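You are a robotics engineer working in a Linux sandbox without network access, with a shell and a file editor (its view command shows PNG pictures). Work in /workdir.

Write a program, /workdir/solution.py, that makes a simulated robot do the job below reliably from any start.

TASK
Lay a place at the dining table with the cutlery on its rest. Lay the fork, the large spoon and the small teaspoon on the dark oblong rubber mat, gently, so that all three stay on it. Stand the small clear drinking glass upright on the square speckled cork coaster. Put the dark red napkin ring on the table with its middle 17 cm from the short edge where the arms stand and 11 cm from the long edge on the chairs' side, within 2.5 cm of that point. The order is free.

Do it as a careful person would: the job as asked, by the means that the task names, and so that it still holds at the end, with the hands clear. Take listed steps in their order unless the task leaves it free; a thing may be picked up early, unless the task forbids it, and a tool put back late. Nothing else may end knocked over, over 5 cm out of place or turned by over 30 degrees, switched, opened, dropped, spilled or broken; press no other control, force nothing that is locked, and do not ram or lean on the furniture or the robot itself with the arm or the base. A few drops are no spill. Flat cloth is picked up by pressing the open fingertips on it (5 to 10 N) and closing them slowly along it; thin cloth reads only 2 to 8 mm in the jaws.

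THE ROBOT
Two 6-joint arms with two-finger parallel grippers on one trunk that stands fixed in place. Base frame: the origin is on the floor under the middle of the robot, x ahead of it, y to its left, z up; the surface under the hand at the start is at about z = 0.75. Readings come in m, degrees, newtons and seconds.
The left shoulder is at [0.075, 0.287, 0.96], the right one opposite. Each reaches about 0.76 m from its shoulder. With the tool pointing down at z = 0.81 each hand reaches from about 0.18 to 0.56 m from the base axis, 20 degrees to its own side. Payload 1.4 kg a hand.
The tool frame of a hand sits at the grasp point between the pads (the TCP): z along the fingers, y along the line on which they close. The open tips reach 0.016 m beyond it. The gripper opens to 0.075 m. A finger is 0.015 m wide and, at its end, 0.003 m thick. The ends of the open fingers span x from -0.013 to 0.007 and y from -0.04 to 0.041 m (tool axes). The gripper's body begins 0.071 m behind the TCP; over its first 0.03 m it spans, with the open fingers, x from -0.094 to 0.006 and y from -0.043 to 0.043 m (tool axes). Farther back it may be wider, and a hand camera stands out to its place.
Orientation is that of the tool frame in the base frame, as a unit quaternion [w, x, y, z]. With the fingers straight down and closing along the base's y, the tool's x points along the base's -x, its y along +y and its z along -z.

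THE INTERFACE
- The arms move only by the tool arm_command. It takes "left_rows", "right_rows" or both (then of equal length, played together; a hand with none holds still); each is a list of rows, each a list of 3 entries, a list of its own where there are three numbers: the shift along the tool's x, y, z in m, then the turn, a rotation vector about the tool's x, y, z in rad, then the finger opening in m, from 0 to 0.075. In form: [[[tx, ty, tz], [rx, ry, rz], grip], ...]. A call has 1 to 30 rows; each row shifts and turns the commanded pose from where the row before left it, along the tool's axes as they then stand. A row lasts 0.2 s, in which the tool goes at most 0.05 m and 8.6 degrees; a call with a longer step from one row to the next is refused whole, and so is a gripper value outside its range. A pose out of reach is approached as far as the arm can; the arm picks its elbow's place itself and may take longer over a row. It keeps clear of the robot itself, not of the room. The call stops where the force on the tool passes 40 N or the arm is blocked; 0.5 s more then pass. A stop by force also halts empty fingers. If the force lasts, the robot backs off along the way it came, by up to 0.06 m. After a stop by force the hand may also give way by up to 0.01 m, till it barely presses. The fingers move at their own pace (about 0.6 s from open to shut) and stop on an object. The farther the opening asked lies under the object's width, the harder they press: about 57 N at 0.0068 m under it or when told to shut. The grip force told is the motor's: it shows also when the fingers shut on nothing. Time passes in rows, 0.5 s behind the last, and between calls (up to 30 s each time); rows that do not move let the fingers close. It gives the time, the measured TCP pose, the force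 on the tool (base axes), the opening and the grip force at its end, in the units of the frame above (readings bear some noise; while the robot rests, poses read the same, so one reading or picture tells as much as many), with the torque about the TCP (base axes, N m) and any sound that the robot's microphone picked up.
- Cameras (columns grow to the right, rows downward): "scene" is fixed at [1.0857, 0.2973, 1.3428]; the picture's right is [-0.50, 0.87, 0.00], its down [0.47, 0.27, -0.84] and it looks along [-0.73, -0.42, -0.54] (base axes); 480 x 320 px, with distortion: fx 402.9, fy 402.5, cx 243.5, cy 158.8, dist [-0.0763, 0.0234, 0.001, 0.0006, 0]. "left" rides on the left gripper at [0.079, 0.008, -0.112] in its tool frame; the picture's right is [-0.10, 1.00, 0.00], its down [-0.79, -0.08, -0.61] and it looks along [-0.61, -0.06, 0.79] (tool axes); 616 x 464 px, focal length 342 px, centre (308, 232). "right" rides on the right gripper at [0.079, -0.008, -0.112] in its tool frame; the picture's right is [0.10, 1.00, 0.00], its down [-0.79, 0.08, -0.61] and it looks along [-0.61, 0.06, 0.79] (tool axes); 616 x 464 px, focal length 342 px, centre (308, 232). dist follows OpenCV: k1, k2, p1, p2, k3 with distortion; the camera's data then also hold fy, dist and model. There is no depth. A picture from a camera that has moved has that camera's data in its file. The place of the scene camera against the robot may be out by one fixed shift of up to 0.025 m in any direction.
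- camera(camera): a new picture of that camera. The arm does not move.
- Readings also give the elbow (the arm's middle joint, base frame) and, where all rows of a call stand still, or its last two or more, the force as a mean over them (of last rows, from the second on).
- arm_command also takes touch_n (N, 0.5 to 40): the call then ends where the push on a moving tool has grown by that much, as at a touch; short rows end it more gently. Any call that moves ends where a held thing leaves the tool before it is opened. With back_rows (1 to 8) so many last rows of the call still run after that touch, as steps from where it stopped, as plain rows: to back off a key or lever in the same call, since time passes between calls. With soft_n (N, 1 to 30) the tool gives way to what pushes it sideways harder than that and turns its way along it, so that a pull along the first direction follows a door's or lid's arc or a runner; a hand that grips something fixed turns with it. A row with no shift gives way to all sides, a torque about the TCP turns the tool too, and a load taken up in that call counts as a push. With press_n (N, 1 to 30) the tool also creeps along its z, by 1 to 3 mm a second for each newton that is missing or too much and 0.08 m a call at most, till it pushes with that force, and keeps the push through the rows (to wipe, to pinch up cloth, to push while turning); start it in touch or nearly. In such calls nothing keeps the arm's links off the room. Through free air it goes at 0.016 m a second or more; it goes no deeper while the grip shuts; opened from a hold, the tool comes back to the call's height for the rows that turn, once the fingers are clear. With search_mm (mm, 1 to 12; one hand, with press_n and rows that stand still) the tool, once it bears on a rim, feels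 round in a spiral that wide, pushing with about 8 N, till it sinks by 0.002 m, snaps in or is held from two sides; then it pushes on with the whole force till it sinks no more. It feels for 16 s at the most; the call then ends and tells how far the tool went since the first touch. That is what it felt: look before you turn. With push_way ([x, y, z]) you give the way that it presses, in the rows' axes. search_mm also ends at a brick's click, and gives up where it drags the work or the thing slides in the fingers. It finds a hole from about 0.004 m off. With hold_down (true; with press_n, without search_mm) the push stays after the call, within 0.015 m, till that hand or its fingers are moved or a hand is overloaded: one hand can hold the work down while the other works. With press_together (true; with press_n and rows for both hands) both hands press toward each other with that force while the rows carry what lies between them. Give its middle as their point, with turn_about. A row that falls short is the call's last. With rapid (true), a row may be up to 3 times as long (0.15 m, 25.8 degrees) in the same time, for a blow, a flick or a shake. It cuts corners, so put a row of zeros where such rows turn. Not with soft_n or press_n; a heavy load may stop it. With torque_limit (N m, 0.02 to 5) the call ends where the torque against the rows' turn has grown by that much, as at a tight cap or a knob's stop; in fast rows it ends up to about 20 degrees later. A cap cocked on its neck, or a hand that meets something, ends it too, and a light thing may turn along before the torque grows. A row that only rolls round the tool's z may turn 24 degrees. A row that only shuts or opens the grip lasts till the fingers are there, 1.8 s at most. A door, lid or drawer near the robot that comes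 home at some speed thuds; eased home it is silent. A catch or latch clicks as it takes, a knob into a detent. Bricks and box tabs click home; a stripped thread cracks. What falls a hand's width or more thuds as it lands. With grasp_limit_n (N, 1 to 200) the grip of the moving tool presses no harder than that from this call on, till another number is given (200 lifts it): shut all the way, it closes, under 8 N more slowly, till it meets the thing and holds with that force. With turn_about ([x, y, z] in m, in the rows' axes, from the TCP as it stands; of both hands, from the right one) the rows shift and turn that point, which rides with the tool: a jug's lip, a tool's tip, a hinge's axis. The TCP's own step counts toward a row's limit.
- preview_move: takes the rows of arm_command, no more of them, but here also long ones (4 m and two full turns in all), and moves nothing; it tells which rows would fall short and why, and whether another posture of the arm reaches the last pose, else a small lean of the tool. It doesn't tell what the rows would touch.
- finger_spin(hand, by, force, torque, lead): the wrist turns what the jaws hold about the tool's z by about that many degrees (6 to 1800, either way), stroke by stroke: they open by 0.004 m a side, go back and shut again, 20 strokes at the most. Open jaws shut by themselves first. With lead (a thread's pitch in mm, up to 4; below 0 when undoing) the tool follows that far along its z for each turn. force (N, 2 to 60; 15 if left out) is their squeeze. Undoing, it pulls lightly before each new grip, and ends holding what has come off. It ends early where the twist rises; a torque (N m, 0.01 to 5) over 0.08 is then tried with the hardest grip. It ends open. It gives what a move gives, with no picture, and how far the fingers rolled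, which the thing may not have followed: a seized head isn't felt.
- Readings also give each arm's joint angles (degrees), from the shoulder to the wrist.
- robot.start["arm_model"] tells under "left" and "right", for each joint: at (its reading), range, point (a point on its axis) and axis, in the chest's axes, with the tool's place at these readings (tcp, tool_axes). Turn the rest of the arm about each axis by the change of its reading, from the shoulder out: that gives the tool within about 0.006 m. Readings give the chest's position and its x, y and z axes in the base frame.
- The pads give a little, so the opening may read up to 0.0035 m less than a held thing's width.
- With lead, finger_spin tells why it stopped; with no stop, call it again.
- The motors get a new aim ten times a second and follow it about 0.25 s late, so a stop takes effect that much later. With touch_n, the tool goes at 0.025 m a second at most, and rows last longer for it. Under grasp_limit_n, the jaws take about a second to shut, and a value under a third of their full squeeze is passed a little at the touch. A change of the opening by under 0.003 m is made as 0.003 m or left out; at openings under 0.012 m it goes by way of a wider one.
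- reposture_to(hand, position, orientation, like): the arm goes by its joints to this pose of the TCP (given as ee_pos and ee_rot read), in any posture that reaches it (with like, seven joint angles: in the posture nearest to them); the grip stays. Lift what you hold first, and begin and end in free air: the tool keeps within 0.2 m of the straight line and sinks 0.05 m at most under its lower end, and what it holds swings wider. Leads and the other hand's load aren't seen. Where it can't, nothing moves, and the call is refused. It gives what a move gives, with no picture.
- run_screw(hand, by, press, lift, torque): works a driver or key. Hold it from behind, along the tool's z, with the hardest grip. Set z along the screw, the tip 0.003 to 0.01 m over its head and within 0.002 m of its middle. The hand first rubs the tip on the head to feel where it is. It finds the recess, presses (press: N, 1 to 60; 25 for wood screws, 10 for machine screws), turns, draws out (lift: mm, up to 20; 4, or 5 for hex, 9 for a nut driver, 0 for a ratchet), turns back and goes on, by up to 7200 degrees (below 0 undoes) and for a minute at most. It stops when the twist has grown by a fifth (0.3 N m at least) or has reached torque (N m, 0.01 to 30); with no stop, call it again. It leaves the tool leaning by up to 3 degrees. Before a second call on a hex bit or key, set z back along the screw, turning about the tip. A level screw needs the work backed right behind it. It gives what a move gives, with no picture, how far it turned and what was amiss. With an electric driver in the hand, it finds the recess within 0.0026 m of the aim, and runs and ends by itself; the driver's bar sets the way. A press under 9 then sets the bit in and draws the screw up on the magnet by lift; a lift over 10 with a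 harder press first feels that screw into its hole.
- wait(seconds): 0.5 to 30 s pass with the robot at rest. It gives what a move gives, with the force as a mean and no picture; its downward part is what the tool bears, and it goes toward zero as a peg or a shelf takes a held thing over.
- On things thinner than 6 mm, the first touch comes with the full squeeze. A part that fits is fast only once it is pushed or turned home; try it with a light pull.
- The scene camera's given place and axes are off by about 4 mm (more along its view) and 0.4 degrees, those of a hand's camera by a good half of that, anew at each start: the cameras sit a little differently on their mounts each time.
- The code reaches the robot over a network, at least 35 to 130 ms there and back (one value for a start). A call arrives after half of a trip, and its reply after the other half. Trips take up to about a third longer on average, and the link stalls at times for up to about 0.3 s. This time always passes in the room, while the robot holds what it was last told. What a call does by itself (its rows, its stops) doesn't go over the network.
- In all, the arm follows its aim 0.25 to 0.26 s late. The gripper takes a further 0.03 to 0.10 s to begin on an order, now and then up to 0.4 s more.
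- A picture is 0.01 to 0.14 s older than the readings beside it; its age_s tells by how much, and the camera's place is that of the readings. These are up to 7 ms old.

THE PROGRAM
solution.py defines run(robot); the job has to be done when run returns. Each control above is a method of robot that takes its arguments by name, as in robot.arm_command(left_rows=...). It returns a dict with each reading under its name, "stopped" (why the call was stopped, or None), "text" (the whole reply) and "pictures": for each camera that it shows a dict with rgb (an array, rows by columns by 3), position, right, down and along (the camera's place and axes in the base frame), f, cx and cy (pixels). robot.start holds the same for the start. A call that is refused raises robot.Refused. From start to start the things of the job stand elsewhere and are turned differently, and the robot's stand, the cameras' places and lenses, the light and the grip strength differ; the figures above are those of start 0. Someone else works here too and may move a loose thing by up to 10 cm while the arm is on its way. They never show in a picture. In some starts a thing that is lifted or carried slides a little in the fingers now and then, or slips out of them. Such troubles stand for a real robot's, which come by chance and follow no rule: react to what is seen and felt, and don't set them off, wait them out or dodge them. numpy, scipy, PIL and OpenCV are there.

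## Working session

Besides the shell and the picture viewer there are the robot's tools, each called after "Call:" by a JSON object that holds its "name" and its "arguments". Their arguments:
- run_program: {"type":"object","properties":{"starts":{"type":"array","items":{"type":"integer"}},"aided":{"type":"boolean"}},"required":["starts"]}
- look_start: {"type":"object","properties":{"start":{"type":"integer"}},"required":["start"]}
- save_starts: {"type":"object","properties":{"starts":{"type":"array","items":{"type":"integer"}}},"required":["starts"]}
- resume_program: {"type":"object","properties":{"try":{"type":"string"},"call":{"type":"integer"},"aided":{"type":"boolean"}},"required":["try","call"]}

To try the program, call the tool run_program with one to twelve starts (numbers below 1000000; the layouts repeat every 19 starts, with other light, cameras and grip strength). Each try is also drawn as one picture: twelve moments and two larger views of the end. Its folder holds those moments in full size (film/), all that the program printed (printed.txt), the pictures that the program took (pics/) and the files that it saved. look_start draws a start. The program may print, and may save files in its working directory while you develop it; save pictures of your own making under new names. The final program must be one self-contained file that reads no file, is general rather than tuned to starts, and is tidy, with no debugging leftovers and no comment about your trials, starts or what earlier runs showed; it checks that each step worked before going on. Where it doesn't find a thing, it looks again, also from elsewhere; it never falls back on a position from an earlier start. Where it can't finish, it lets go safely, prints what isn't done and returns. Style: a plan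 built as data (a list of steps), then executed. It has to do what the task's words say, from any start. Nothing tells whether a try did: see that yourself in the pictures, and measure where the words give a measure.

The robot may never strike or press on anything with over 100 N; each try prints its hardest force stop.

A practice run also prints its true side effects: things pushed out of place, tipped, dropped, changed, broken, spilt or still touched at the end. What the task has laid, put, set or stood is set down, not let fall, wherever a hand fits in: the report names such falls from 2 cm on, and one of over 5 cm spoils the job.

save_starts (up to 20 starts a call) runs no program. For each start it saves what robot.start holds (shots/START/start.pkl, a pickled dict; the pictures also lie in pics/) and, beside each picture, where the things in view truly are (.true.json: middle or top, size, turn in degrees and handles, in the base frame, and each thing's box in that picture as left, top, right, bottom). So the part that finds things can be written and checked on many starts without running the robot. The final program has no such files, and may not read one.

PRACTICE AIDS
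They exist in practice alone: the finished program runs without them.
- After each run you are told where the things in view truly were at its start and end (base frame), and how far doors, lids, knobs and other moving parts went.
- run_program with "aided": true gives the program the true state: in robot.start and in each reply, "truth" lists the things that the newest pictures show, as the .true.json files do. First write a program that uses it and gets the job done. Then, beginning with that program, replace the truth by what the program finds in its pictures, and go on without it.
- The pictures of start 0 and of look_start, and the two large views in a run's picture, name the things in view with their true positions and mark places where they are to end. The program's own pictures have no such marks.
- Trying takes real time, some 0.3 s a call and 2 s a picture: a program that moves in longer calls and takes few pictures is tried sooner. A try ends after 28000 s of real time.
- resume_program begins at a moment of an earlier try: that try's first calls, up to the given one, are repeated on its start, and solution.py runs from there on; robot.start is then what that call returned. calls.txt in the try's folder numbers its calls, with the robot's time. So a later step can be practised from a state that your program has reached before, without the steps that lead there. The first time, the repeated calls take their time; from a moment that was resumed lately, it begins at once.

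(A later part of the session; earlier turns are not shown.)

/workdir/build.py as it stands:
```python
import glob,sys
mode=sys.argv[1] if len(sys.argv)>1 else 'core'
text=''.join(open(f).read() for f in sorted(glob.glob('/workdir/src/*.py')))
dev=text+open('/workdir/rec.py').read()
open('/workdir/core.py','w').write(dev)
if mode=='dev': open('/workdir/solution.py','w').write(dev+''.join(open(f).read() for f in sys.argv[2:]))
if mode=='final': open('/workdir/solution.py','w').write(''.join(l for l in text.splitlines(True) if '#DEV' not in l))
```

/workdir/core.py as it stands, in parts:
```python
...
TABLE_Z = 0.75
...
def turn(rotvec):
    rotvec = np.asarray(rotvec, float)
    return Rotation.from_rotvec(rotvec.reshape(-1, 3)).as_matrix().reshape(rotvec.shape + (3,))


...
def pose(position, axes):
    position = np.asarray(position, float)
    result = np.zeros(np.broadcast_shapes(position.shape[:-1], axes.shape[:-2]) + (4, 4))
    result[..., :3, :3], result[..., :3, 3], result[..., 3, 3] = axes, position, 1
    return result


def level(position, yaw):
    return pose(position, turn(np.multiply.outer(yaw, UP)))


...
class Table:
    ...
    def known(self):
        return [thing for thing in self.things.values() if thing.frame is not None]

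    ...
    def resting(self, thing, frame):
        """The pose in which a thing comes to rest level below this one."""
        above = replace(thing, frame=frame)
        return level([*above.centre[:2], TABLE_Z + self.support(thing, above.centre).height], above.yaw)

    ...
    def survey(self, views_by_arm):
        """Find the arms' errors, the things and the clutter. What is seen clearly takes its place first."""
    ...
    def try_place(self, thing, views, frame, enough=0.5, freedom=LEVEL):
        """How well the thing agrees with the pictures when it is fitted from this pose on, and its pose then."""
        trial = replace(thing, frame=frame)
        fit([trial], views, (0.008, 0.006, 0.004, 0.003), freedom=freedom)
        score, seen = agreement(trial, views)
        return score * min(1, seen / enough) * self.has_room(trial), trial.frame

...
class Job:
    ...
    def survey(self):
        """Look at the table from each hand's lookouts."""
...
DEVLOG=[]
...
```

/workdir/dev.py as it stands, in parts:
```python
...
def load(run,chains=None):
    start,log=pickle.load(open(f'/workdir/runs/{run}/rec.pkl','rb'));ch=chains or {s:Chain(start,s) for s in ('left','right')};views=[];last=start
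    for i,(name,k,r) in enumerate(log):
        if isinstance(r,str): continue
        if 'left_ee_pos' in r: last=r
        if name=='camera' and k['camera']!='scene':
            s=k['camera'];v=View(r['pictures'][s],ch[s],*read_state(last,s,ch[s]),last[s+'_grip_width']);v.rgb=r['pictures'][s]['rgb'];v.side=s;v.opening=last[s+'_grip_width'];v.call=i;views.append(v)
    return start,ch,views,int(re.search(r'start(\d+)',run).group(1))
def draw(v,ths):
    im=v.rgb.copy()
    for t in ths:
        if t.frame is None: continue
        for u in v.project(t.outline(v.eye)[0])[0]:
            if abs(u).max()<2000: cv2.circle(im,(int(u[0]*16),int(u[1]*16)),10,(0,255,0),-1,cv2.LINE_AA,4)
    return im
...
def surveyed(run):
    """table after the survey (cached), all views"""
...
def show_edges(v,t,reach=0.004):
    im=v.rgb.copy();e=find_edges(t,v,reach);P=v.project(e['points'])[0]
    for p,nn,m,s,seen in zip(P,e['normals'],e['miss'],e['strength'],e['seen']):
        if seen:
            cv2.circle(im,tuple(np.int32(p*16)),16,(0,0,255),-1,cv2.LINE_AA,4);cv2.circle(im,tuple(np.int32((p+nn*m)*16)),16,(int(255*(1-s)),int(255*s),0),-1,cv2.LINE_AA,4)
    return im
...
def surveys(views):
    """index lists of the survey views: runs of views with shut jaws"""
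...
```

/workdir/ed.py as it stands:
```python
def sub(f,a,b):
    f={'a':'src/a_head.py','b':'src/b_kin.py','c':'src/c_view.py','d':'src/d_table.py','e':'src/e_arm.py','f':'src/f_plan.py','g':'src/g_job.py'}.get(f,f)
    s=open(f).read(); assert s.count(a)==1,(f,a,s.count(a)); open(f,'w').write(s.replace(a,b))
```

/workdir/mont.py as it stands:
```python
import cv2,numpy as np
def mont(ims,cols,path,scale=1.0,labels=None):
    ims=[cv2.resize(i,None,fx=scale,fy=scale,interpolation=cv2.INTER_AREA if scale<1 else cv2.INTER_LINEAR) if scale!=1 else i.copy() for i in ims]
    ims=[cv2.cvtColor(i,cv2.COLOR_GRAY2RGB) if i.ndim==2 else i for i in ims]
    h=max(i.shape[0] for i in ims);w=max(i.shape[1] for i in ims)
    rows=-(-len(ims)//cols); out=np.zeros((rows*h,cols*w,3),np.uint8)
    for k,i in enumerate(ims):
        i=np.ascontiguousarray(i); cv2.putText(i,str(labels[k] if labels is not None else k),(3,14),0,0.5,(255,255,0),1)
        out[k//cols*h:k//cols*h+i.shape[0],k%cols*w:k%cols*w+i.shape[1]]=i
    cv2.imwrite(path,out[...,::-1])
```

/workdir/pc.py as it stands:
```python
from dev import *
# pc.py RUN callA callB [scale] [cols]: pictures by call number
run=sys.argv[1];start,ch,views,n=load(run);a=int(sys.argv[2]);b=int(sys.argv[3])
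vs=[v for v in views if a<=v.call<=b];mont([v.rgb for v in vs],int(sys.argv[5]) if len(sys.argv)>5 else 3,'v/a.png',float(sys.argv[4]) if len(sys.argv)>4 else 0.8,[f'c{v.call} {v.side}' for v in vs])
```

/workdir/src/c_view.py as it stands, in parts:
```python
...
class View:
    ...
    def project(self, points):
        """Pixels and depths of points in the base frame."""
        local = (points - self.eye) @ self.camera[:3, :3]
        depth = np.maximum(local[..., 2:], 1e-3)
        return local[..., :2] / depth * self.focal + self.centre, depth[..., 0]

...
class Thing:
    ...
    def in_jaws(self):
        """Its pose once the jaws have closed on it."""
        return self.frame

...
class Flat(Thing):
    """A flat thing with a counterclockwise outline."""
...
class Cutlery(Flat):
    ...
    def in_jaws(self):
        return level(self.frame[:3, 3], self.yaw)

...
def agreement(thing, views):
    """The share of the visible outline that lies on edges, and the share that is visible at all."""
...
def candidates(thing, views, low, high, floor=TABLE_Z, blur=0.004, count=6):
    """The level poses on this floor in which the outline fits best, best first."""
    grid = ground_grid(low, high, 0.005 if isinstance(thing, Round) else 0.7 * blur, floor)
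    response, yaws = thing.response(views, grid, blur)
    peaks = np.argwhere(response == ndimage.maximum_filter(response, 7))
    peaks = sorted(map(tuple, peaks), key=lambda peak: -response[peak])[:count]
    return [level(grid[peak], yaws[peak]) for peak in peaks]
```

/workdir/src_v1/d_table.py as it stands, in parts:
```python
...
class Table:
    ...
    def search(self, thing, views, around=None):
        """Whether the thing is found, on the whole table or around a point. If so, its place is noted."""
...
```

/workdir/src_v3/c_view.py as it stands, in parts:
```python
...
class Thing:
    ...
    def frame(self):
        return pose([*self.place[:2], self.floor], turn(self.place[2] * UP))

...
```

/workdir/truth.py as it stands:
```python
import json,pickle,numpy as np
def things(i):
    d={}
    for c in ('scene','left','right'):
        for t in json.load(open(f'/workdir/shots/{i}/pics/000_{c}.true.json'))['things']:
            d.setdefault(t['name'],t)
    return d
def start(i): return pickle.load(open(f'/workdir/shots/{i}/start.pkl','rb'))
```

```bash
cd /workdir && cat > resurv.py <<'E'
from dev import *
# resurv.py RUN idx... : first survey, then the given later ones; caches
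run=sys.argv[1];tb,views,n=surveyed(run)
start,log=pickle.load(open(f'/workdir/runs/{run}/rec.pkl','rb'));del start,log
S=[]
for grp in surveys(views):
    # split into chains of left... right...
    cur=[]
    for v in grp:
        if cur and v.side=='left' and cur[-1].side=='right': S.append(cur);cur=[]
        cur.append(v)
    S.append(cur)
S=[s for s in S if len(s)>=10]
print(run,[(s[0].call,len(s)) for s in S])
ims=[];lab=[]
for i in map(int,sys.argv[2:]):
    sv=S[i];DEVLOG.clear();tb.survey([[v for v in sv if v.side==s] for s in ('left','right')])
    for l in DEVLOG:
        if re.search('fork|spoon|glass|ring',l): print(l[:260])
    print(i,{t.name:(np.round(t.frame[:3,3]*1000).astype(int).tolist(),np.round(np.degrees(np.arcsin(t.frame[2,:2]))).astype(int).tolist()) for t in tb.known() if t.small})
    m=tb.things['mat']
    def vis(v): return agreement(m,[v])[1]/np.linalg.norm(v.eye-m.centre)
    for v in sorted(sv,key=vis)[-3:]:
        c=v.project(m.centre)[0].astype(int);im=draw(v,[t for t in tb.known() if t.small]);x=np.clip(c[0]-170,0,276);y=np.clip(c[1]-130,0,204)
        ims.append(im[y:y+260,x:x+340]);lab.append(f'{i} c{v.call}')
mont(ims,3,f'v/r{run[-2:]}.png',1.6,lab)
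E
(python3 resurv.py 020_start48 1 3 > v/o48.txt 2>&1 &  python3 resurv.py 020_start46 1 2 > v/o46.txt 2>&1; wait); cat v/o48.txt v/o46.txt
```

```text
020_start48 [(5, 13), (85, 12), (240, 12), (406, 12), (454, 13), (510, 13), (566, 13), (618, 13)]
  locate fork 12 ['0.74-0.00', '0.56-0.00', '0.51-0.00'] [  0.9 -60.2]
  loose fork [('0.78-0.10', [384.0, -130.0, 751.0], [1.0, 2.0]), ('0.57-0.10', [515.0, 226.0, 751.0], [0.0, 6.0]), ('0.57-0.10', [536.0, 227.0, 751.0], [0.0, 10.0])]
  locate spoon 12 ['0.95+0.15'] [0.2 0. ]
  locate teaspoon 12 ['0.96+0.15'] [ 1.4 -2.3]
  locate ring 12 ['0.74+0.15', '0.73-0.00', '0.35-0.00'] [ 1.1 -1.8]
  loose ring [('0.81+0.05', [399.0, 189.0, 749.0], [9.0, -4.0]), ('0.81-0.10', [399.0, 189.0, 749.0], [9.0, -4.0]), ('0.42-0.10', [835.0, 338.0, 757.0], [13.0, -12.0])]
  locate glass 12 ['0.93+0.15'] [ 0.8 -2.4]
  locate fork 12 ['0.57-0.00', '0.43-0.00', '0.38-0.00'] [ 4.8 37.5]
  loose fork [('0.91-0.10', [386.0, -33.0, 755.0], [1.0, -30.0]), ('0.63-0.10', [479.0, 447.0, 755.0], [5.0, 37.0]), ('0.42-0.10', [446.0, 450.0, 750.0], [4.0, -11.0])]
1 {'fork': ([386, -33, 755], [1, -30]), 'spoon': ([385, -131, 750], [0, 0]), 'teaspoon': ([511, 225, 750], [0, 0]), 'ring': ([396, 190, 750], [0, 0]), 'glass': ([590, 101, 750], [0, 0])}
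  locate fork 12 ['0.85+0.15'] [-0.7  1.6]
  locate spoon 12 ['0.89-0.00', '0.46-0.00', '0.40-0.00'] [ 18.  137.5]
  locate teaspoon 12 ['0.91-0.00', '0.47-0.00', '0.43-0.00'] [ -87.7 -194.5]
  locate ring 12 ['0.85-0.00', '0.41-0.00', '0.30-0.00'] [   8.  -340.5]
  locate glass 12 ['0.72-0.00', '0.44-0.00', '0.43-0.00'] [-318.3   89.1]
  loose glass [('0.72-0.10', [270.0, 187.0, 757.0], [-1.0, -4.0]), ('0.55-0.10', [583.0, 298.0, 746.0], [-7.0, 3.0]), ('0.42-0.10', [802.0, 262.0, 752.0], [-0.0, 0.0])]
  locate glass 12 ['0.72-0.00', '0.44-0.00', '0.43-0.00'] [-318.3   89.1]
  loose glass [('0.72-0.10', [270.0, 187.0, 757.0], [-1.0, -4.0]), ('0.55-0.10', [583.0, 298.0, 746.0], [-7.0, 3.0]), ('0.42-0.10', [802.0, 262.0, 752.0], [-0.0, 0.0])]
3 {'fork': ([386, -32, 755], [1, -30]), 'spoon': ([403, 7, 762], [0, 0]), 'teaspoon': ([423, 30, 762], [0, 0]), 'ring': ([404, -152, 750], [0, 0]), 'glass': ([271, 190, 756], [0, 0])}
020_start46 [(5, 13), (211, 12), (352, 12), (404, 13), (456, 13), (512, 13), (568, 13), (620, 13)]
  locate fork 12 ['0.90-0.00', '0.75-0.00', '0.72-0.00'] [13.4 95.8]
  locate spoon 12 ['0.88-0.00', '0.65-0.00', '0.65-0.00'] [  5.7 125. ]
  locate teaspoon 12 ['0.92-0.00', '0.92-0.00', '0.44-0.00'] [ -3.7 -71.9]
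  locate ring 12 ['0.91-0.00', '0.36-0.00', '0.27-0.00'] [ -61.1 -327.5]
  locate glass 12 ['0.90+0.15'] [1.2 0.1]
1 {'fork': ([367, -19, 762], [0, 0]), 'spoon': ([361, -50, 762], [0, 0]), 'teaspoon': ([396, 14, 762], [0, 0]), 'ring': ([387, -145, 750], [0, 0]), 'glass': ([540, 157, 750], [0, 0])}
  locate fork 12 ['0.83+0.15'] [0.  1.3]
  locate spoon 12 ['0.54-0.00', '0.53-0.00', '0.53-0.00'] [31.1 -4.2]
  loose spoon [('0.55-0.10', [392.0, -53.0, 763.0], [1.0, 14.0]), ('0.91-0.10', [369.0, -89.0, 760.0], [-6.0, -10.0]), ('0.91-0.10', [369.0, -89.0, 760.0], [-6.0, -10.0])]
  locate teaspoon 12 ['0.92+0.15'] [ 0.5 -0.9]
  locate ring 12 ['0.97-0.00', '0.47-0.00', '0.38-0.00'] [-14.7 -50. ]
  locate glass 12 ['0.74-0.00', '0.41-0.00', '0.36-0.00'] [-286.8  -27.4]
  loose glass [('0.77-0.10', [255.0, 129.0, 757.0], [2.0, -3.0]), ('0.73-0.10', [247.0, 297.0, 754.0], [4.0, -2.0]), ('0.39-0.10', [822.0, 211.0, 753.0], [-6.0, -1.0])]
  locate glass 12 ['0.74-0.00', '0.41-0.00', '0.36-0.00'] [-286.8  -27.4]
  loose glass [('0.77-0.10', [255.0, 129.0, 757.0], [2.0, -3.0]), ('0.73-0.10', [247.0, 297.0, 754.0], [4.0, -2.0]), ('0.39-0.10', [822.0, 211.0, 753.0], [-6.0, -1.0])]
2 {'fork': ([367, -18, 762], [0, 0]), 'spoon': ([369, -89, 760], [-6, -10]), 'teaspoon': ([396, 13, 762], [0, 0]), 'ring': ([372, -195, 750], [0, 0]), 'glass': ([253, 130, 756], [0, 0])}
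```

```bash
cd /workdir && python3 -c "
import cv2,numpy as np
cv2.imwrite('v/a.png',np.vstack([cv2.imread('v/r48.png')[:416],cv2.imread('v/r46.png')]))"
```

```text
(no output)
```

View /workdir/v/a.png

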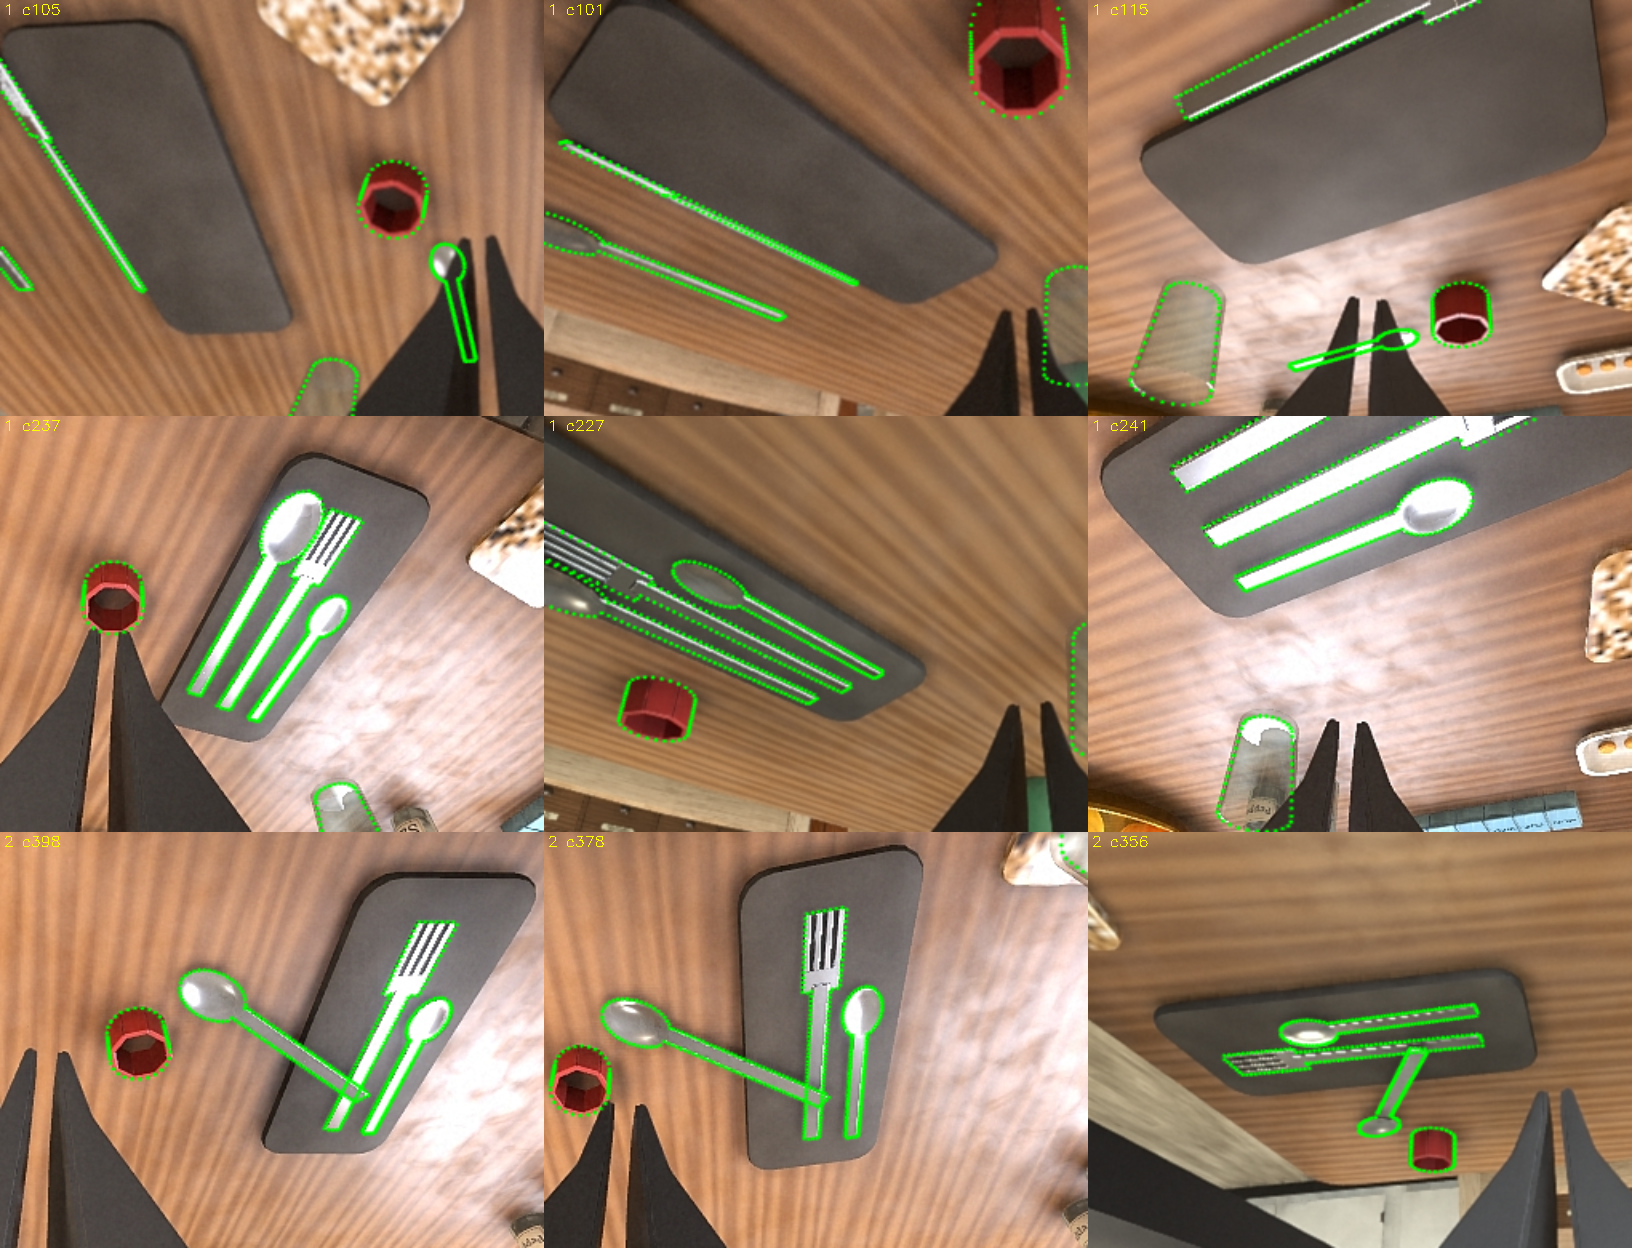

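```bash
cd /workdir && grep -v "locate .* 1[23] " runs/020_start46/dev.txt | awk '/!!! 204/{p=1} p' | head -44 | cut -c1-220; python3 pc.py 020_start46 258 352 0.7 4
```

```text
!!! 204 the ring is not to be seen where it was
travel left 15 top 0.989
survey [7, 6] {'table': [204, -308], 'mat': [372, -16], 'coaster': [241, 134], 'pill box': [423, 384], 'glass': [540, 158], 'fork': [367, -18], 'spoon': [360, -50], 'teaspoon': [395, 14], 'ring': [386, -145]}
choose ring ['2.7', '0.0']
== ring right  yaw 40 tilt 0
travel right 55 top 0.990
  locate ring 1 ['1.15'] [-0.4  0.2]
near d[0.5, -0.8, 0.9] r[0.1, -0.1, -0.1] F[1, -1, 2] w66.1
  locate ring 1 ['1.15'] [0.3 0.2]
near d[0.2, -0.6, 1.2] r[0.1, -0.1, -0.1] F[-1, 0, 1] w66.1
  locate ring 1 ['1.13'] [0.  0.9]
near d[0.2, -0.8, 1.0] r[0.1, -0.1, 0.0] F[1, 0, 1] w66.1
down d[0.2, -0.8, 1.0] r[0.1, -0.1, 0.0] F[1, 0, 1] w66.1
shut d[-1.1, -1.3, -0.2] r[0.1, 0.0, 0.0] F[-3, -2, 2] w46.4
lifted d[-2.2, -2.4, 25.4] r[-0.2, 0.4, -0.2] F[0, 0, -2] w46.4
travel right 14 top 0.796
near d[-1.5, -0.3, -0.1] r[-0.0, 0.0, 0.1] F[-2, -1, 2] w46.4
down d[-0.2, -0.4, -0.4] r[0.0, -0.1, -0.1] F[2, 1, 2] w46.4
  locate ring 1 ['1.09'] [ 0.5 -0.5]
choose glass ['2.4', '6.6']
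== glass left  yaw -130 tilt 0
travel right 44 top 0.980
travel left 100 top 0.980
  locate glass 1 ['0.94', '0.79', '0.00'] [2.8 1.9]
near d[-1.0, -0.2, 0.6] r[0.1, -0.0, 0.0] F[-3, 2, 2] w74.9
  locate glass 1 ['0.80', '0.00', '0.00'] [-0.4  0.8]
near d[0.5, 0.0, -0.5] r[0.2, 0.3, -0.1] F[-7, 2, 0] w74.9
  locate glass 1 ['0.73', '0.00', '0.00'] [-1.5 -1.9]
near d[-0.7, 0.7, -0.1] r[0.1, 0.2, 0.0] F[1, -1, 1] w74.9
down d[-0.7, 0.7, -0.1] r[0.1, 0.2, 0.0] F[1, -1, 1] w74.9
shut d[-2.4, 0.7, -3.4] r[0.1, 0.3, 0.1] F[-4, 2, 0] w56.2
lifted d[-2.4, 1.5, 21.4] r[0.2, 0.5, 0.1] F[-4, 2, -3] w56.2
DROPPED glass 10 [381. 143. 835.] None
!! 299 dropped but still between the fingers
travel left 114 top 0.851
  locate glass 1 ['0.20', '0.00', '0.00'] [2.1 0.7]
  locate glass 1 ['0.41', '0.78', '0.00'] [ 3.5 34.8]
choose glass ['5.6', '3.8']
== glass right  yaw -70 tilt 0
travel left 91 top 0.980
travel right 67 top 0.981
  locate glass 1 ['0.73', '0.00', '0.00'] [-2.5  5.4]
near d[0.5, 0.4, -1.2] r[-0.0, 0.0, -0.1] F[-1, 0, 2] w74.9
  locate glass 1 ['0.79', '0.00', '0.00'] [ 2.4 -1.4]
```

View /workdir/v/a.png

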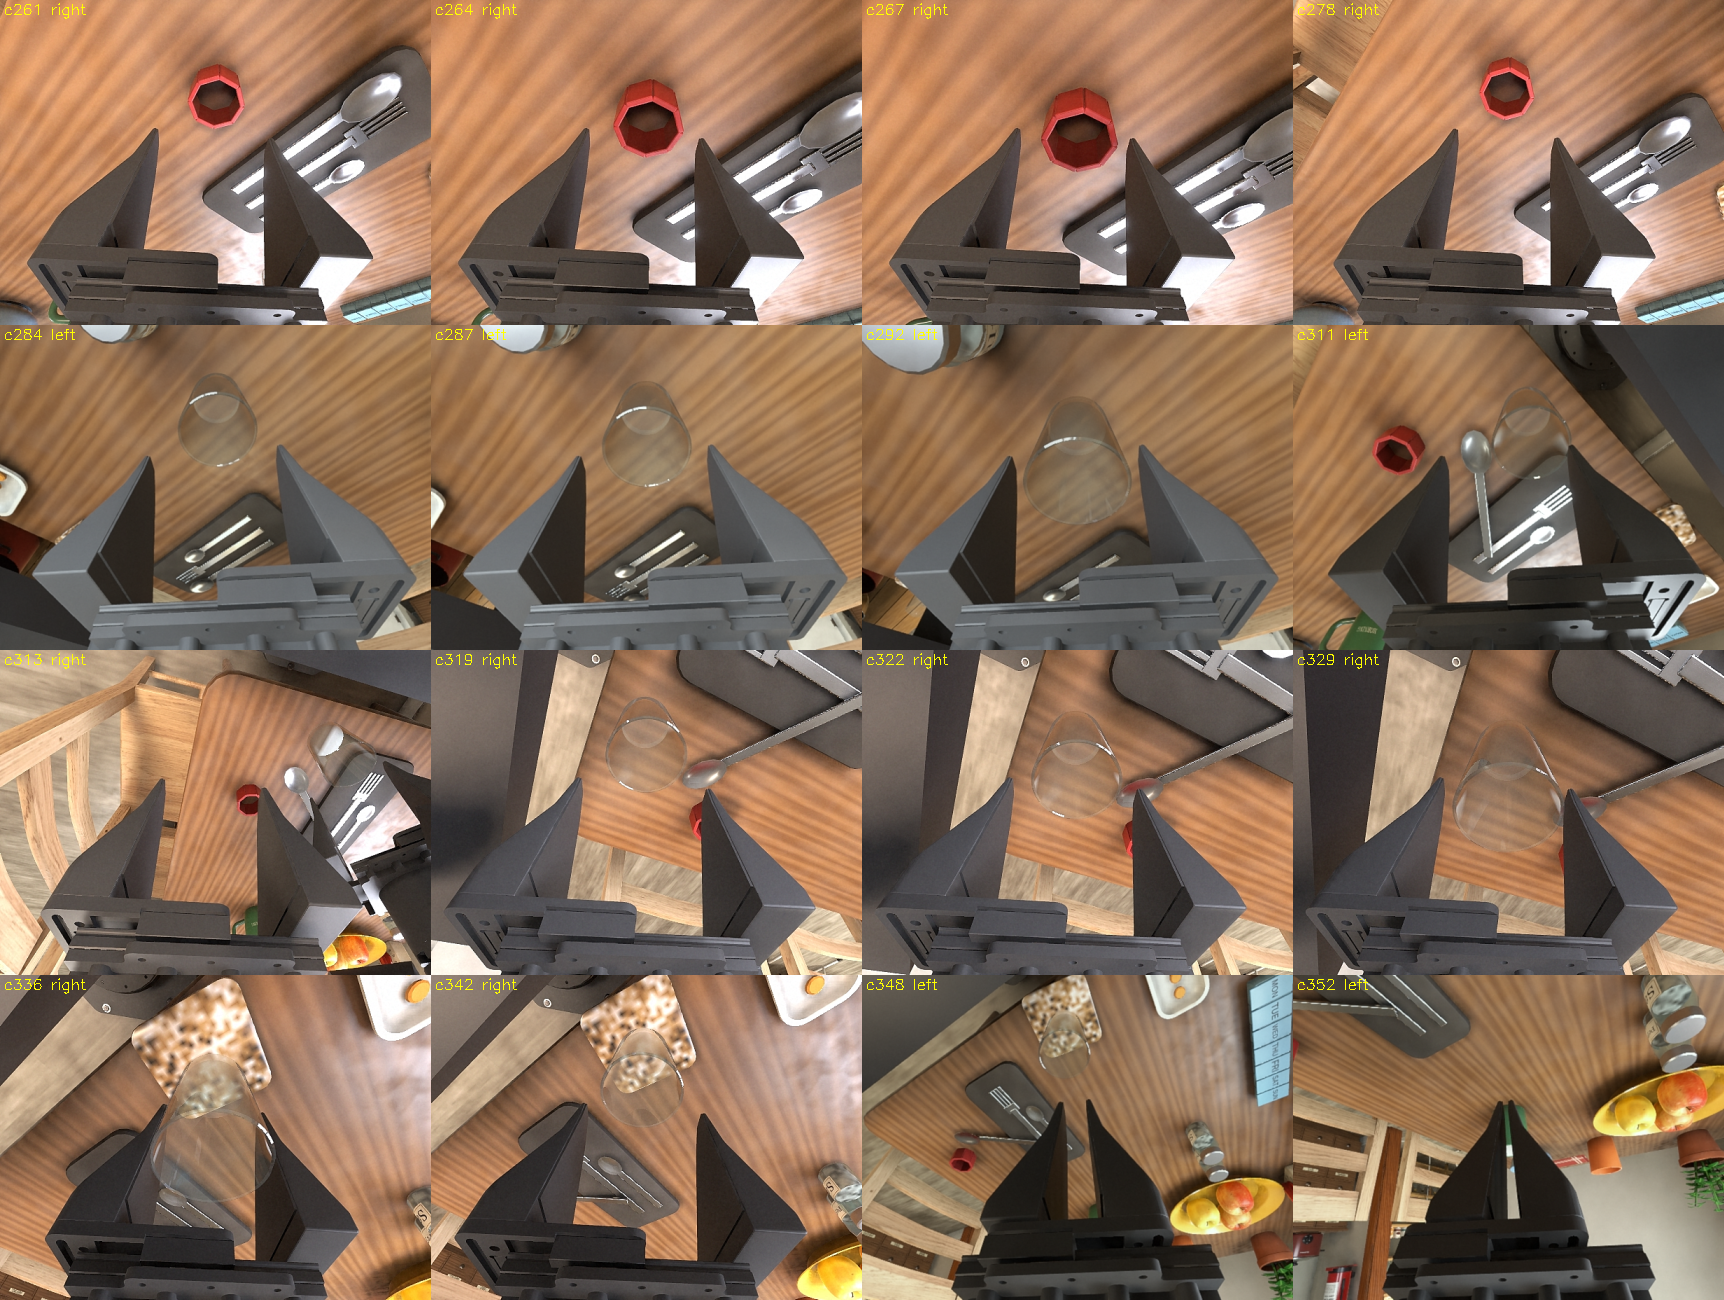

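```bash
cd /workdir && cat > holds.py <<'E'
import pickle,sys,os,numpy as np
for run in sys.argv[1:]:
    if not os.path.exists(run+'/rec.pkl'): continue
    start,log=pickle.load(open(run+'/rec.pkl','rb'));out=[]
    for side in ('left','right'):
        cur=[]
        for n,k,r in log:
            if isinstance(r,str) or side+'_grip_width' not in r: continue
            w,f=r[side+'_grip_width']*1000,r[side+'_finger_force']
            if f>12 and w>6: cur.append((w,f))
            elif cur:
                ws=[c[0] for c in cur]
                if max(ws)-min(ws)>0.35 or ws[0]>50: out.append('%s %s F%.0f'%(side[0],[round(x,1) for i,x in enumerate(ws) if i==0 or abs(x-ws[i-1])>0.15],cur[-1][1]))
                cur=[]
    print(os.path.basename(run),*out)
E
python3 holds.py runs/009* runs/010* runs/011* runs/018* runs/019* runs/020_start46
```

```text
009_start19 l [57.2, 56.5] F22
010_start20
010_start21
010_start22
010_start26
011_start20 l [54.6] F24
011_start21 l [56.6] F22
011_start22 l [57.1, 55.4] F24
011_start26 l [56.2] F22
018_start38 l [56.9] F22
018_start39 l [56.0] F22
018_start41 r [57.2] F21
018_start42 l [55.5] F23
018_start43 l [57.1] F26
018_start44 l [56.5, 56.7] F23
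019_start40 l [56.8] F21
019_start46 l [56.6] F22 l [11.4, 11.0] F55
019_start47 l [55.7] F22
019_start48 l [56.8, 56.4] F24
019_start49 l [55.9] F23 r [57.0] F21
019_start53 l [56.4] F26
019_start54 l [56.3] F26
019_start55 l [57.0] F24
019_start64 l [54.9] F22
019_start69 l [56.7] F22
019_start71 l [57.0] F24
020_start46 l [9.5, 9.1] F55 l [56.2] F22 l [61.9, 61.2, 61.6, 61.2] F26 r [55.5] F23
```

```bash
cd /workdir && (python3 resurv.py 020_start49 1 2 3 > v/o49.txt 2>&1 &  python3 resurv.py 020_start56 1 2 > v/o56.txt 2>&1; wait); cat v/o49.txt v/o56.txt | grep -v "locate ring\|loose ring" | cut -c1-250
```

```text
020_start49 [(5, 13), (74, 14), (155, 14), (442, 12), (494, 13), (550, 13), (602, 13)]
  locate fork 14 ['0.72-0.00', '0.71-0.00', '0.46-0.00'] [ 2.1 29.8]
  loose fork [('0.82-0.10', [393.0, -94.0, 753.0], [-1.0, -14.0]), ('0.76-0.10', [390.0, -186.0, 753.0], [1.0, -2.0]), ('0.48-0.10', [337.0, 63.0, 751.0], [1.0, 3.0])]
  locate spoon 14 ['0.86+0.15'] [-1.6 -2.6]
  locate teaspoon 14 ['0.90+0.15'] [ 1.  -3.6]
  locate glass 14 ['0.89+0.15'] [-0.7 -5.1]
  locate fork 14 ['0.73-0.00', '0.36-0.00', '0.35-0.00'] [ 3.3 29.4]
  loose fork [('0.77-0.10', [395.0, -95.0, 752.0], [-1.0, -13.0]), ('0.44-0.10', [372.0, 485.0, 742.0], [-1.0, 25.0]), ('0.44-0.10', [372.0, 485.0, 742.0], [-1.0, 25.0])]
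1 {'fork': ([395, -94, 750], [0, 0]), 'spoon': ([391, -187, 750], [0, 0]), 'teaspoon': ([366, 66, 750], [0, 0]), 'ring': ([523, 153, 750], [0, 0]), 'glass': ([600, -22, 750], [0, 0])}
  locate fork 14 ['0.42+0.15', '0.49-0.00', '0.49-0.00'] [0.8 0.8]
  loose fork [('0.77+0.05', [398.0, -87.0, 757.0], [1.0, -7.0]), ('0.56-0.10', [337.0, 69.0, 751.0], [0.0, 11.0]), ('0.51-0.10', [357.0, 70.0, 752.0], [0.0, 8.0])]
  locate spoon 14 ['0.46-0.00', '0.37-0.00', '0.35-0.00'] [-52.4 254.9]
  loose spoon [('0.55-0.10', [340.0, 70.0, 751.0], [1.0, 17.0]), ('0.35-0.10', [389.0, 72.0, 751.0], [0.0, 10.0]), ('0.38-0.10', [660.0, 486.0, 748.0], [0.0, 6.0])]
  locate teaspoon 14 ['0.93+0.15'] [-1.7  3.8]
  locate glass 14 ['0.92+0.15'] [-0.9  5. ]
  locate spoon 14 ['0.36-0.00', '0.31-0.00', '0.26-0.00'] [263.7 671. ]
  loose spoon [('0.38-0.10', [660.0, 485.0, 748.0], [0.0, 6.0]), ('0.40-0.10', [346.0, 491.0, 744.0], [-1.0, 11.0]), ('0.34-0.10', [352.0, 491.0, 743.0], [-1.0, -18.0])]
2 {'fork': ([399, -89, 757], [1, -7]), 'teaspoon': ([364, 68, 750], [0, 0]), 'ring': ([522, 158, 750], [0, 0]), 'glass': ([600, -18, 750], [0, 0])}
  locate fork 12 ['0.70+0.15', '0.44-0.00', '0.43-0.00'] [-1.4 -5.5]
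  loose fork [('0.68+0.05', [397.0, -95.0, 756.0], [0.0, -5.0]), ('0.71-0.10', [394.0, -95.0, 756.0], [-0.0, -9.0]), ('0.54-0.10', [364.0, -26.0, 763.0], [1.0, 1.0])]
  locate spoon 12 ['0.43-0.00', '0.41-0.00', '0.37-0.00'] [827.6 -35.9]
  loose spoon [('0.44-0.10', [830.0, -35.0, 752.0], [-3.0, -9.0]), ('0.51-0.10', [327.0, -27.0, 764.0], [-0.0, 21.0]), ('0.43-0.10', [381.0, -25.0, 763.0], [2.0, 12.0])]
  locate teaspoon 12 ['0.85-0.00', '0.84-0.00', '0.54-0.00'] [ 28.1 -93.5]
  locate glass 12 ['0.48-0.00', '0.45-0.00', '0.40-0.00'] [ -2.9 253.2]
  loose glass [('0.61-0.10', [597.0, 237.0, 746.0], [-8.0, 3.0]), ('0.43-0.10', [856.0, 154.0, 750.0], [3.0, -2.0]), ('0.44-0.10', [878.0, 166.0, 747.0], [-6.0, -4.0])]
  locate spoon 12 ['0.48-0.00', '0.42-0.00', '0.34-0.00'] [327.3 -25.5]
  loose spoon [('0.51-0.10', [327.0, -26.0, 764.0], [-0.0, 22.0]), ('0.45-0.10', [830.0, -34.0, 753.0], [-3.0, -10.0]), ('0.40-0.10', [356.0, 487.0, 743.0], [-1.0, -15.0])]
  locate glass 12 ['0.48-0.00', '0.45-0.00', '0.40-0.00'] [ -2.9 253.2]
  loose glass [('0.61-0.10', [597.0, 237.0, 746.0], [-8.0, 3.0]), ('0.43-0.10', [856.0, 154.0, 750.0], [3.0, -2.0]), ('0.44-0.10', [878.0, 166.0, 747.0], [-6.0, -4.0])]
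3 {'fork': ([398, -94, 757], [1, -7]), 'teaspoon': ([392, -25, 762], [0, 0]), 'ring': ([409, -208, 750], [0, 0])}
020_start56 [(5, 13), (73, 14), (258, 13), (342, 12), (450, 12), (502, 13), (558, 13), (610, 13)]
  locate fork 14 ['0.72-0.00', '0.69-0.00', '0.42-0.00'] [ 2.8 30. ]
  loose fork [('0.88-0.10', [393.0, -93.0, 754.0], [-0.0, -21.0]), ('0.76-0.10', [389.0, -185.0, 753.0], [1.0, -1.0]), ('0.44-0.10', [451.0, 72.0, 752.0], [0.0, -2.0])]
  locate spoon 14 ['0.88+0.15'] [-1.  -3.1]
  locate teaspoon 14 ['0.82+0.15'] [ 0.2 -3.5]
  locate glass 14 ['0.89+0.15'] [-0.2 -3.9]
1 {'fork': ([393, -92, 754], [0, -21]), 'spoon': ([389, -186, 750], [0, 0]), 'teaspoon': ([445, 73, 750], [0, 0]), 'ring': ([399, 278, 749], [-6, 3]), 'glass': ([575, 119, 750], [0, 0])}
  locate fork 13 ['0.67+0.15', '0.65-0.00', '0.60-0.00'] [-7.3 15.6]
  loose fork [('0.70+0.05', [386.0, -77.0, 753.0], [0.0, -19.0]), ('0.70-0.10', [400.0, -35.0, 762.0], [1.0, -3.0]), ('0.70-0.10', [387.0, -77.0, 752.0], [-0.0, -17.0])]
  locate spoon 13 ['0.83-0.00', '0.56-0.00', '0.45-0.00'] [ 13.1 146.3]
  locate teaspoon 13 ['0.89-0.00', '0.38-0.00', '0.38-0.00'] [-16.9 -86.2]
  locate glass 13 ['0.27+0.15', '0.41-0.00', '0.39-0.00'] [-1.9 -7.8]
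  loose glass [('0.35+0.05', [572.0, 99.0, 750.0], [-0.0, -10.0]), ('0.54-0.10', [595.0, 241.0, 745.0], [-11.0, -2.0]), ('0.39-0.10', [827.0, 164.0, 750.0], [-3.0, 3.0])]
  locate glass 13 ['0.43-0.00', '0.39-0.00', '0.22+0.15'] [ 23.8 121. ]
  loose glass [('0.57-0.10', [601.0, 239.0, 744.0], [-9.0, -2.0]), ('0.38-0.10', [828.0, 161.0, 752.0], [-5.0, 2.0]), ('0.30+0.05', [578.0, 101.0, 745.0], [3.0, -9.0])]
2 {'fork': ([393, -90, 754], [0, -21]), 'spoon': ([407, -49, 762], [0, 0]), 'teaspoon': ([431, -18, 762], [0, 0]), 'ring': ([398, 282, 749], [-6, 3])}
```

```bash
cd /workdir && python3 - <<'E'
from dev import *
ims=[];lab=[]
for run,calls in (('020_start49',(494,548)),('020_start56',(502,556))):
    start,ch,views,n=load(run)
    vs=[v for v in views if calls[0]<=v.call<=calls[1]]
    for i in (1,2,3,4,5,9): v=vs[i];ims.append(v.rgb);lab.append(f'{run[-2:]} c{v.call} {v.side}')
mont(ims,4,'v/a.png',0.75,lab)
E
```

```text
(no output)
```

View /workdir/v/a.png

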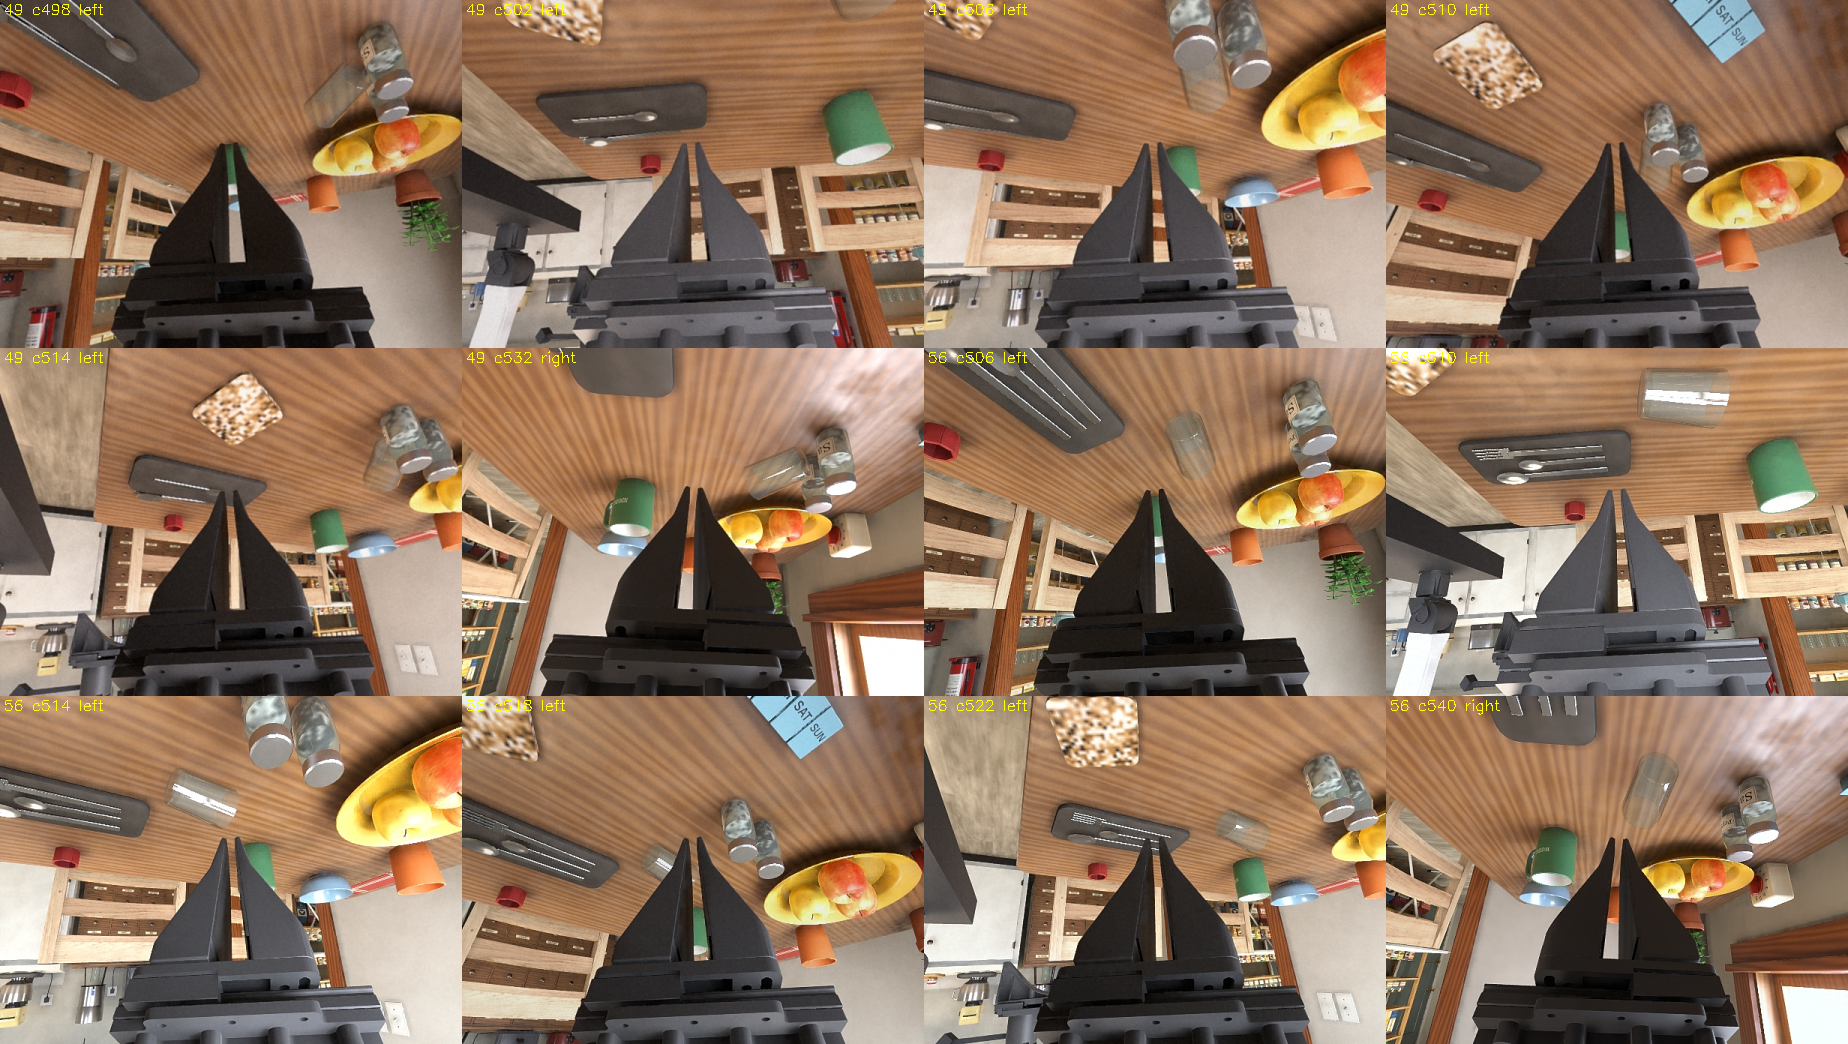

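```bash
cd /workdir && python3 - <<'E'
from ed import sub
sub('c','''    def contrast(self, view):
        return view.channels @ np.float32(self.cue)
''','''    def guesses(self, views, low, high):
        """Poses between low and high in which it may be."""
        return candidates(self, views, low, high)

    def contrast(self, view):
        return view.channels @ np.float32(self.cue)
''')
sub('c','''    def in_jaws(self):
        return level(self.frame[:3, 3], self.yaw)
''','''    def in_jaws(self):
        return level(self.frame[:3, 3], self.yaw)

    def guesses(self, views, low, high):
        return candidates(self, views, low, high) + candidates(self, views, low, high, TABLE_Z + self.mat.height)
''')
sub('c','''    def response(self, views, grid, blur):
        total, count =''','''    def fallen(self, views, low, high):
        """Poses between low and high in which it may be lying on its side."""
        (foot, top), half = self.radii, self.height / 2
        corners = np.array([[-half, -foot], [half, -top], [half, top], [-half, foot]])
        side = Flat(self.name, 2 * top, self.cue, corners=corners, edge=(top, top), yaws=np.arange(-90, 90, 10))
        lying = pose([-half, 0, foot + self.wall], turn([0, np.arctan2(self.height, top - foot), 0]))
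        return [frame @ level([0, 0, 0], flip) @ lying for frame in candidates(side, views, low, high)
                for flip in (0, np.pi)]

    def response(self, views, grid, blur):
        total, count =''')
sub('c','''wall=0.002, width=0.044, squeeze=25),''','''wall=0.002, width=0.044, squeeze=25,
              sure=0.55),''')
sub('d','''            for floor in (0, self.things["mat"].height) if isinstance(thing, Cutlery) else (0,):
                for frame in candidates(thing, views, low, high, TABLE_Z + floor):
                    if np.linalg.norm(frame[:2, 3] - centre) < within:
                        bonus = -self.BENEFIT * (len(views) == 1)
                        trials.append((*self.try_place(thing, views, self.resting(thing, frame)), bonus))
''','''            for frame in thing.guesses(views, low, high):
                if np.linalg.norm(frame[:2, 3] - centre) < within:
                    bonus = -self.BENEFIT * (len(views) == 1)
                    trials.append((*self.try_place(thing, views, self.resting(thing, frame)), bonus))
''')
E
python3 build.py; cat > t40.py <<'E'
from dev import *
run=sys.argv[1];a,b=int(sys.argv[2]),int(sys.argv[3]);tb,views,n=surveyed(run);sv=[v for v in views if a<=v.call<=b]
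tb.survey([[v for v in sv if v.side==s] for s in ('left','right')]);g=tb.things['glass'];res=[]
t0=time.time();fs=g.fallen(sv,tb.LOW,tb.HIGH);print(time.time()-t0)
for f in fs:
    sc,fr=tb.try_place(g,sv,f);res.append((sc,fr));t=replace(g,frame=fr);print('%.2f'%sc,np.round(t.centre*1000),np.round(fr[:3,2]*100))
sc,fr=max(res,key=lambda r:r[0]);t=replace(g,frame=fr)
vs=sorted(sv,key=lambda v:agreement(t,[v])[1]/np.linalg.norm(v.eye-t.centre))[-4:];ims=[]
for v in vs:
    c=v.project(t.centre)[0].astype(int);im=show_edges(v,t);x=np.clip(c[0]-100,0,416);y=np.clip(c[1]-80,0,304);ims.append(im[y:y+160,x:x+200])
mont(ims,4,f'v/r{run[-2:]}.png',2)
E
(python3 t40.py 020_start49 494 548 > v/o49.txt 2>&1 &  python3 t40.py 020_start56 502 556 > v/o56.txt 2>&1; wait); cat v/o49.txt v/o56.txt;python3 -c "
import cv2,numpy as np
cv2.imwrite('v/a.png',np.vstack([cv2.imread('v/r49.png'),cv2.imread('v/r56.png')]))"
```

```text
0.2964966297149658
0.00 [530. 369. 776.] [100.  -2.   9.]
0.00 [532. 372. 776.] [-100.   -1.    9.]
0.00 [408. 371. 776.] [99. -5.  9.]
0.00 [415. 371. 776.] [-100.   -0.    9.]
0.00 [418. 372. 776.] [99. -5.  9.]
0.00 [416. 371. 776.] [-100.   -3.    9.]
0.00 [480. 373. 776.] [100.   2.   9.]
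0.00 [475. 369. 776.] [-100.   -1.    9.]
0.00 [513. 371. 776.] [99. -9.  9.]
0.00 [505. 371. 776.] [-99.  -9.   9.]
0.00 [493. 371. 776.] [100.  -2.   9.]
0.00 [491. 370. 776.] [-100.   -1.    9.]
0.2864189147949219
0.00 [545. 370. 776.] [100.  -4.   9.]
0.00 [532. 371. 776.] [-99.  -5.   9.]
0.00 [454. 371. 776.] [99. -5.  9.]
0.00 [464. 371. 776.] [-100.   -4.    9.]
0.00 [410. 372. 776.] [99. -5.  9.]
0.00 [417. 372. 776.] [-100.   -1.    9.]
0.00 [495. 372. 776.] [100.  -2.   9.]
0.00 [505. 370. 776.] [-100.   -3.    9.]
0.00 [516. 371. 776.] [99. -9.  9.]
0.00 [506. 370. 776.] [-100.   -4.    9.]
0.00 [422. 372. 776.] [99. -6.  9.]
0.00 [420. 373. 776.] [-99.  -4.   9.]
```

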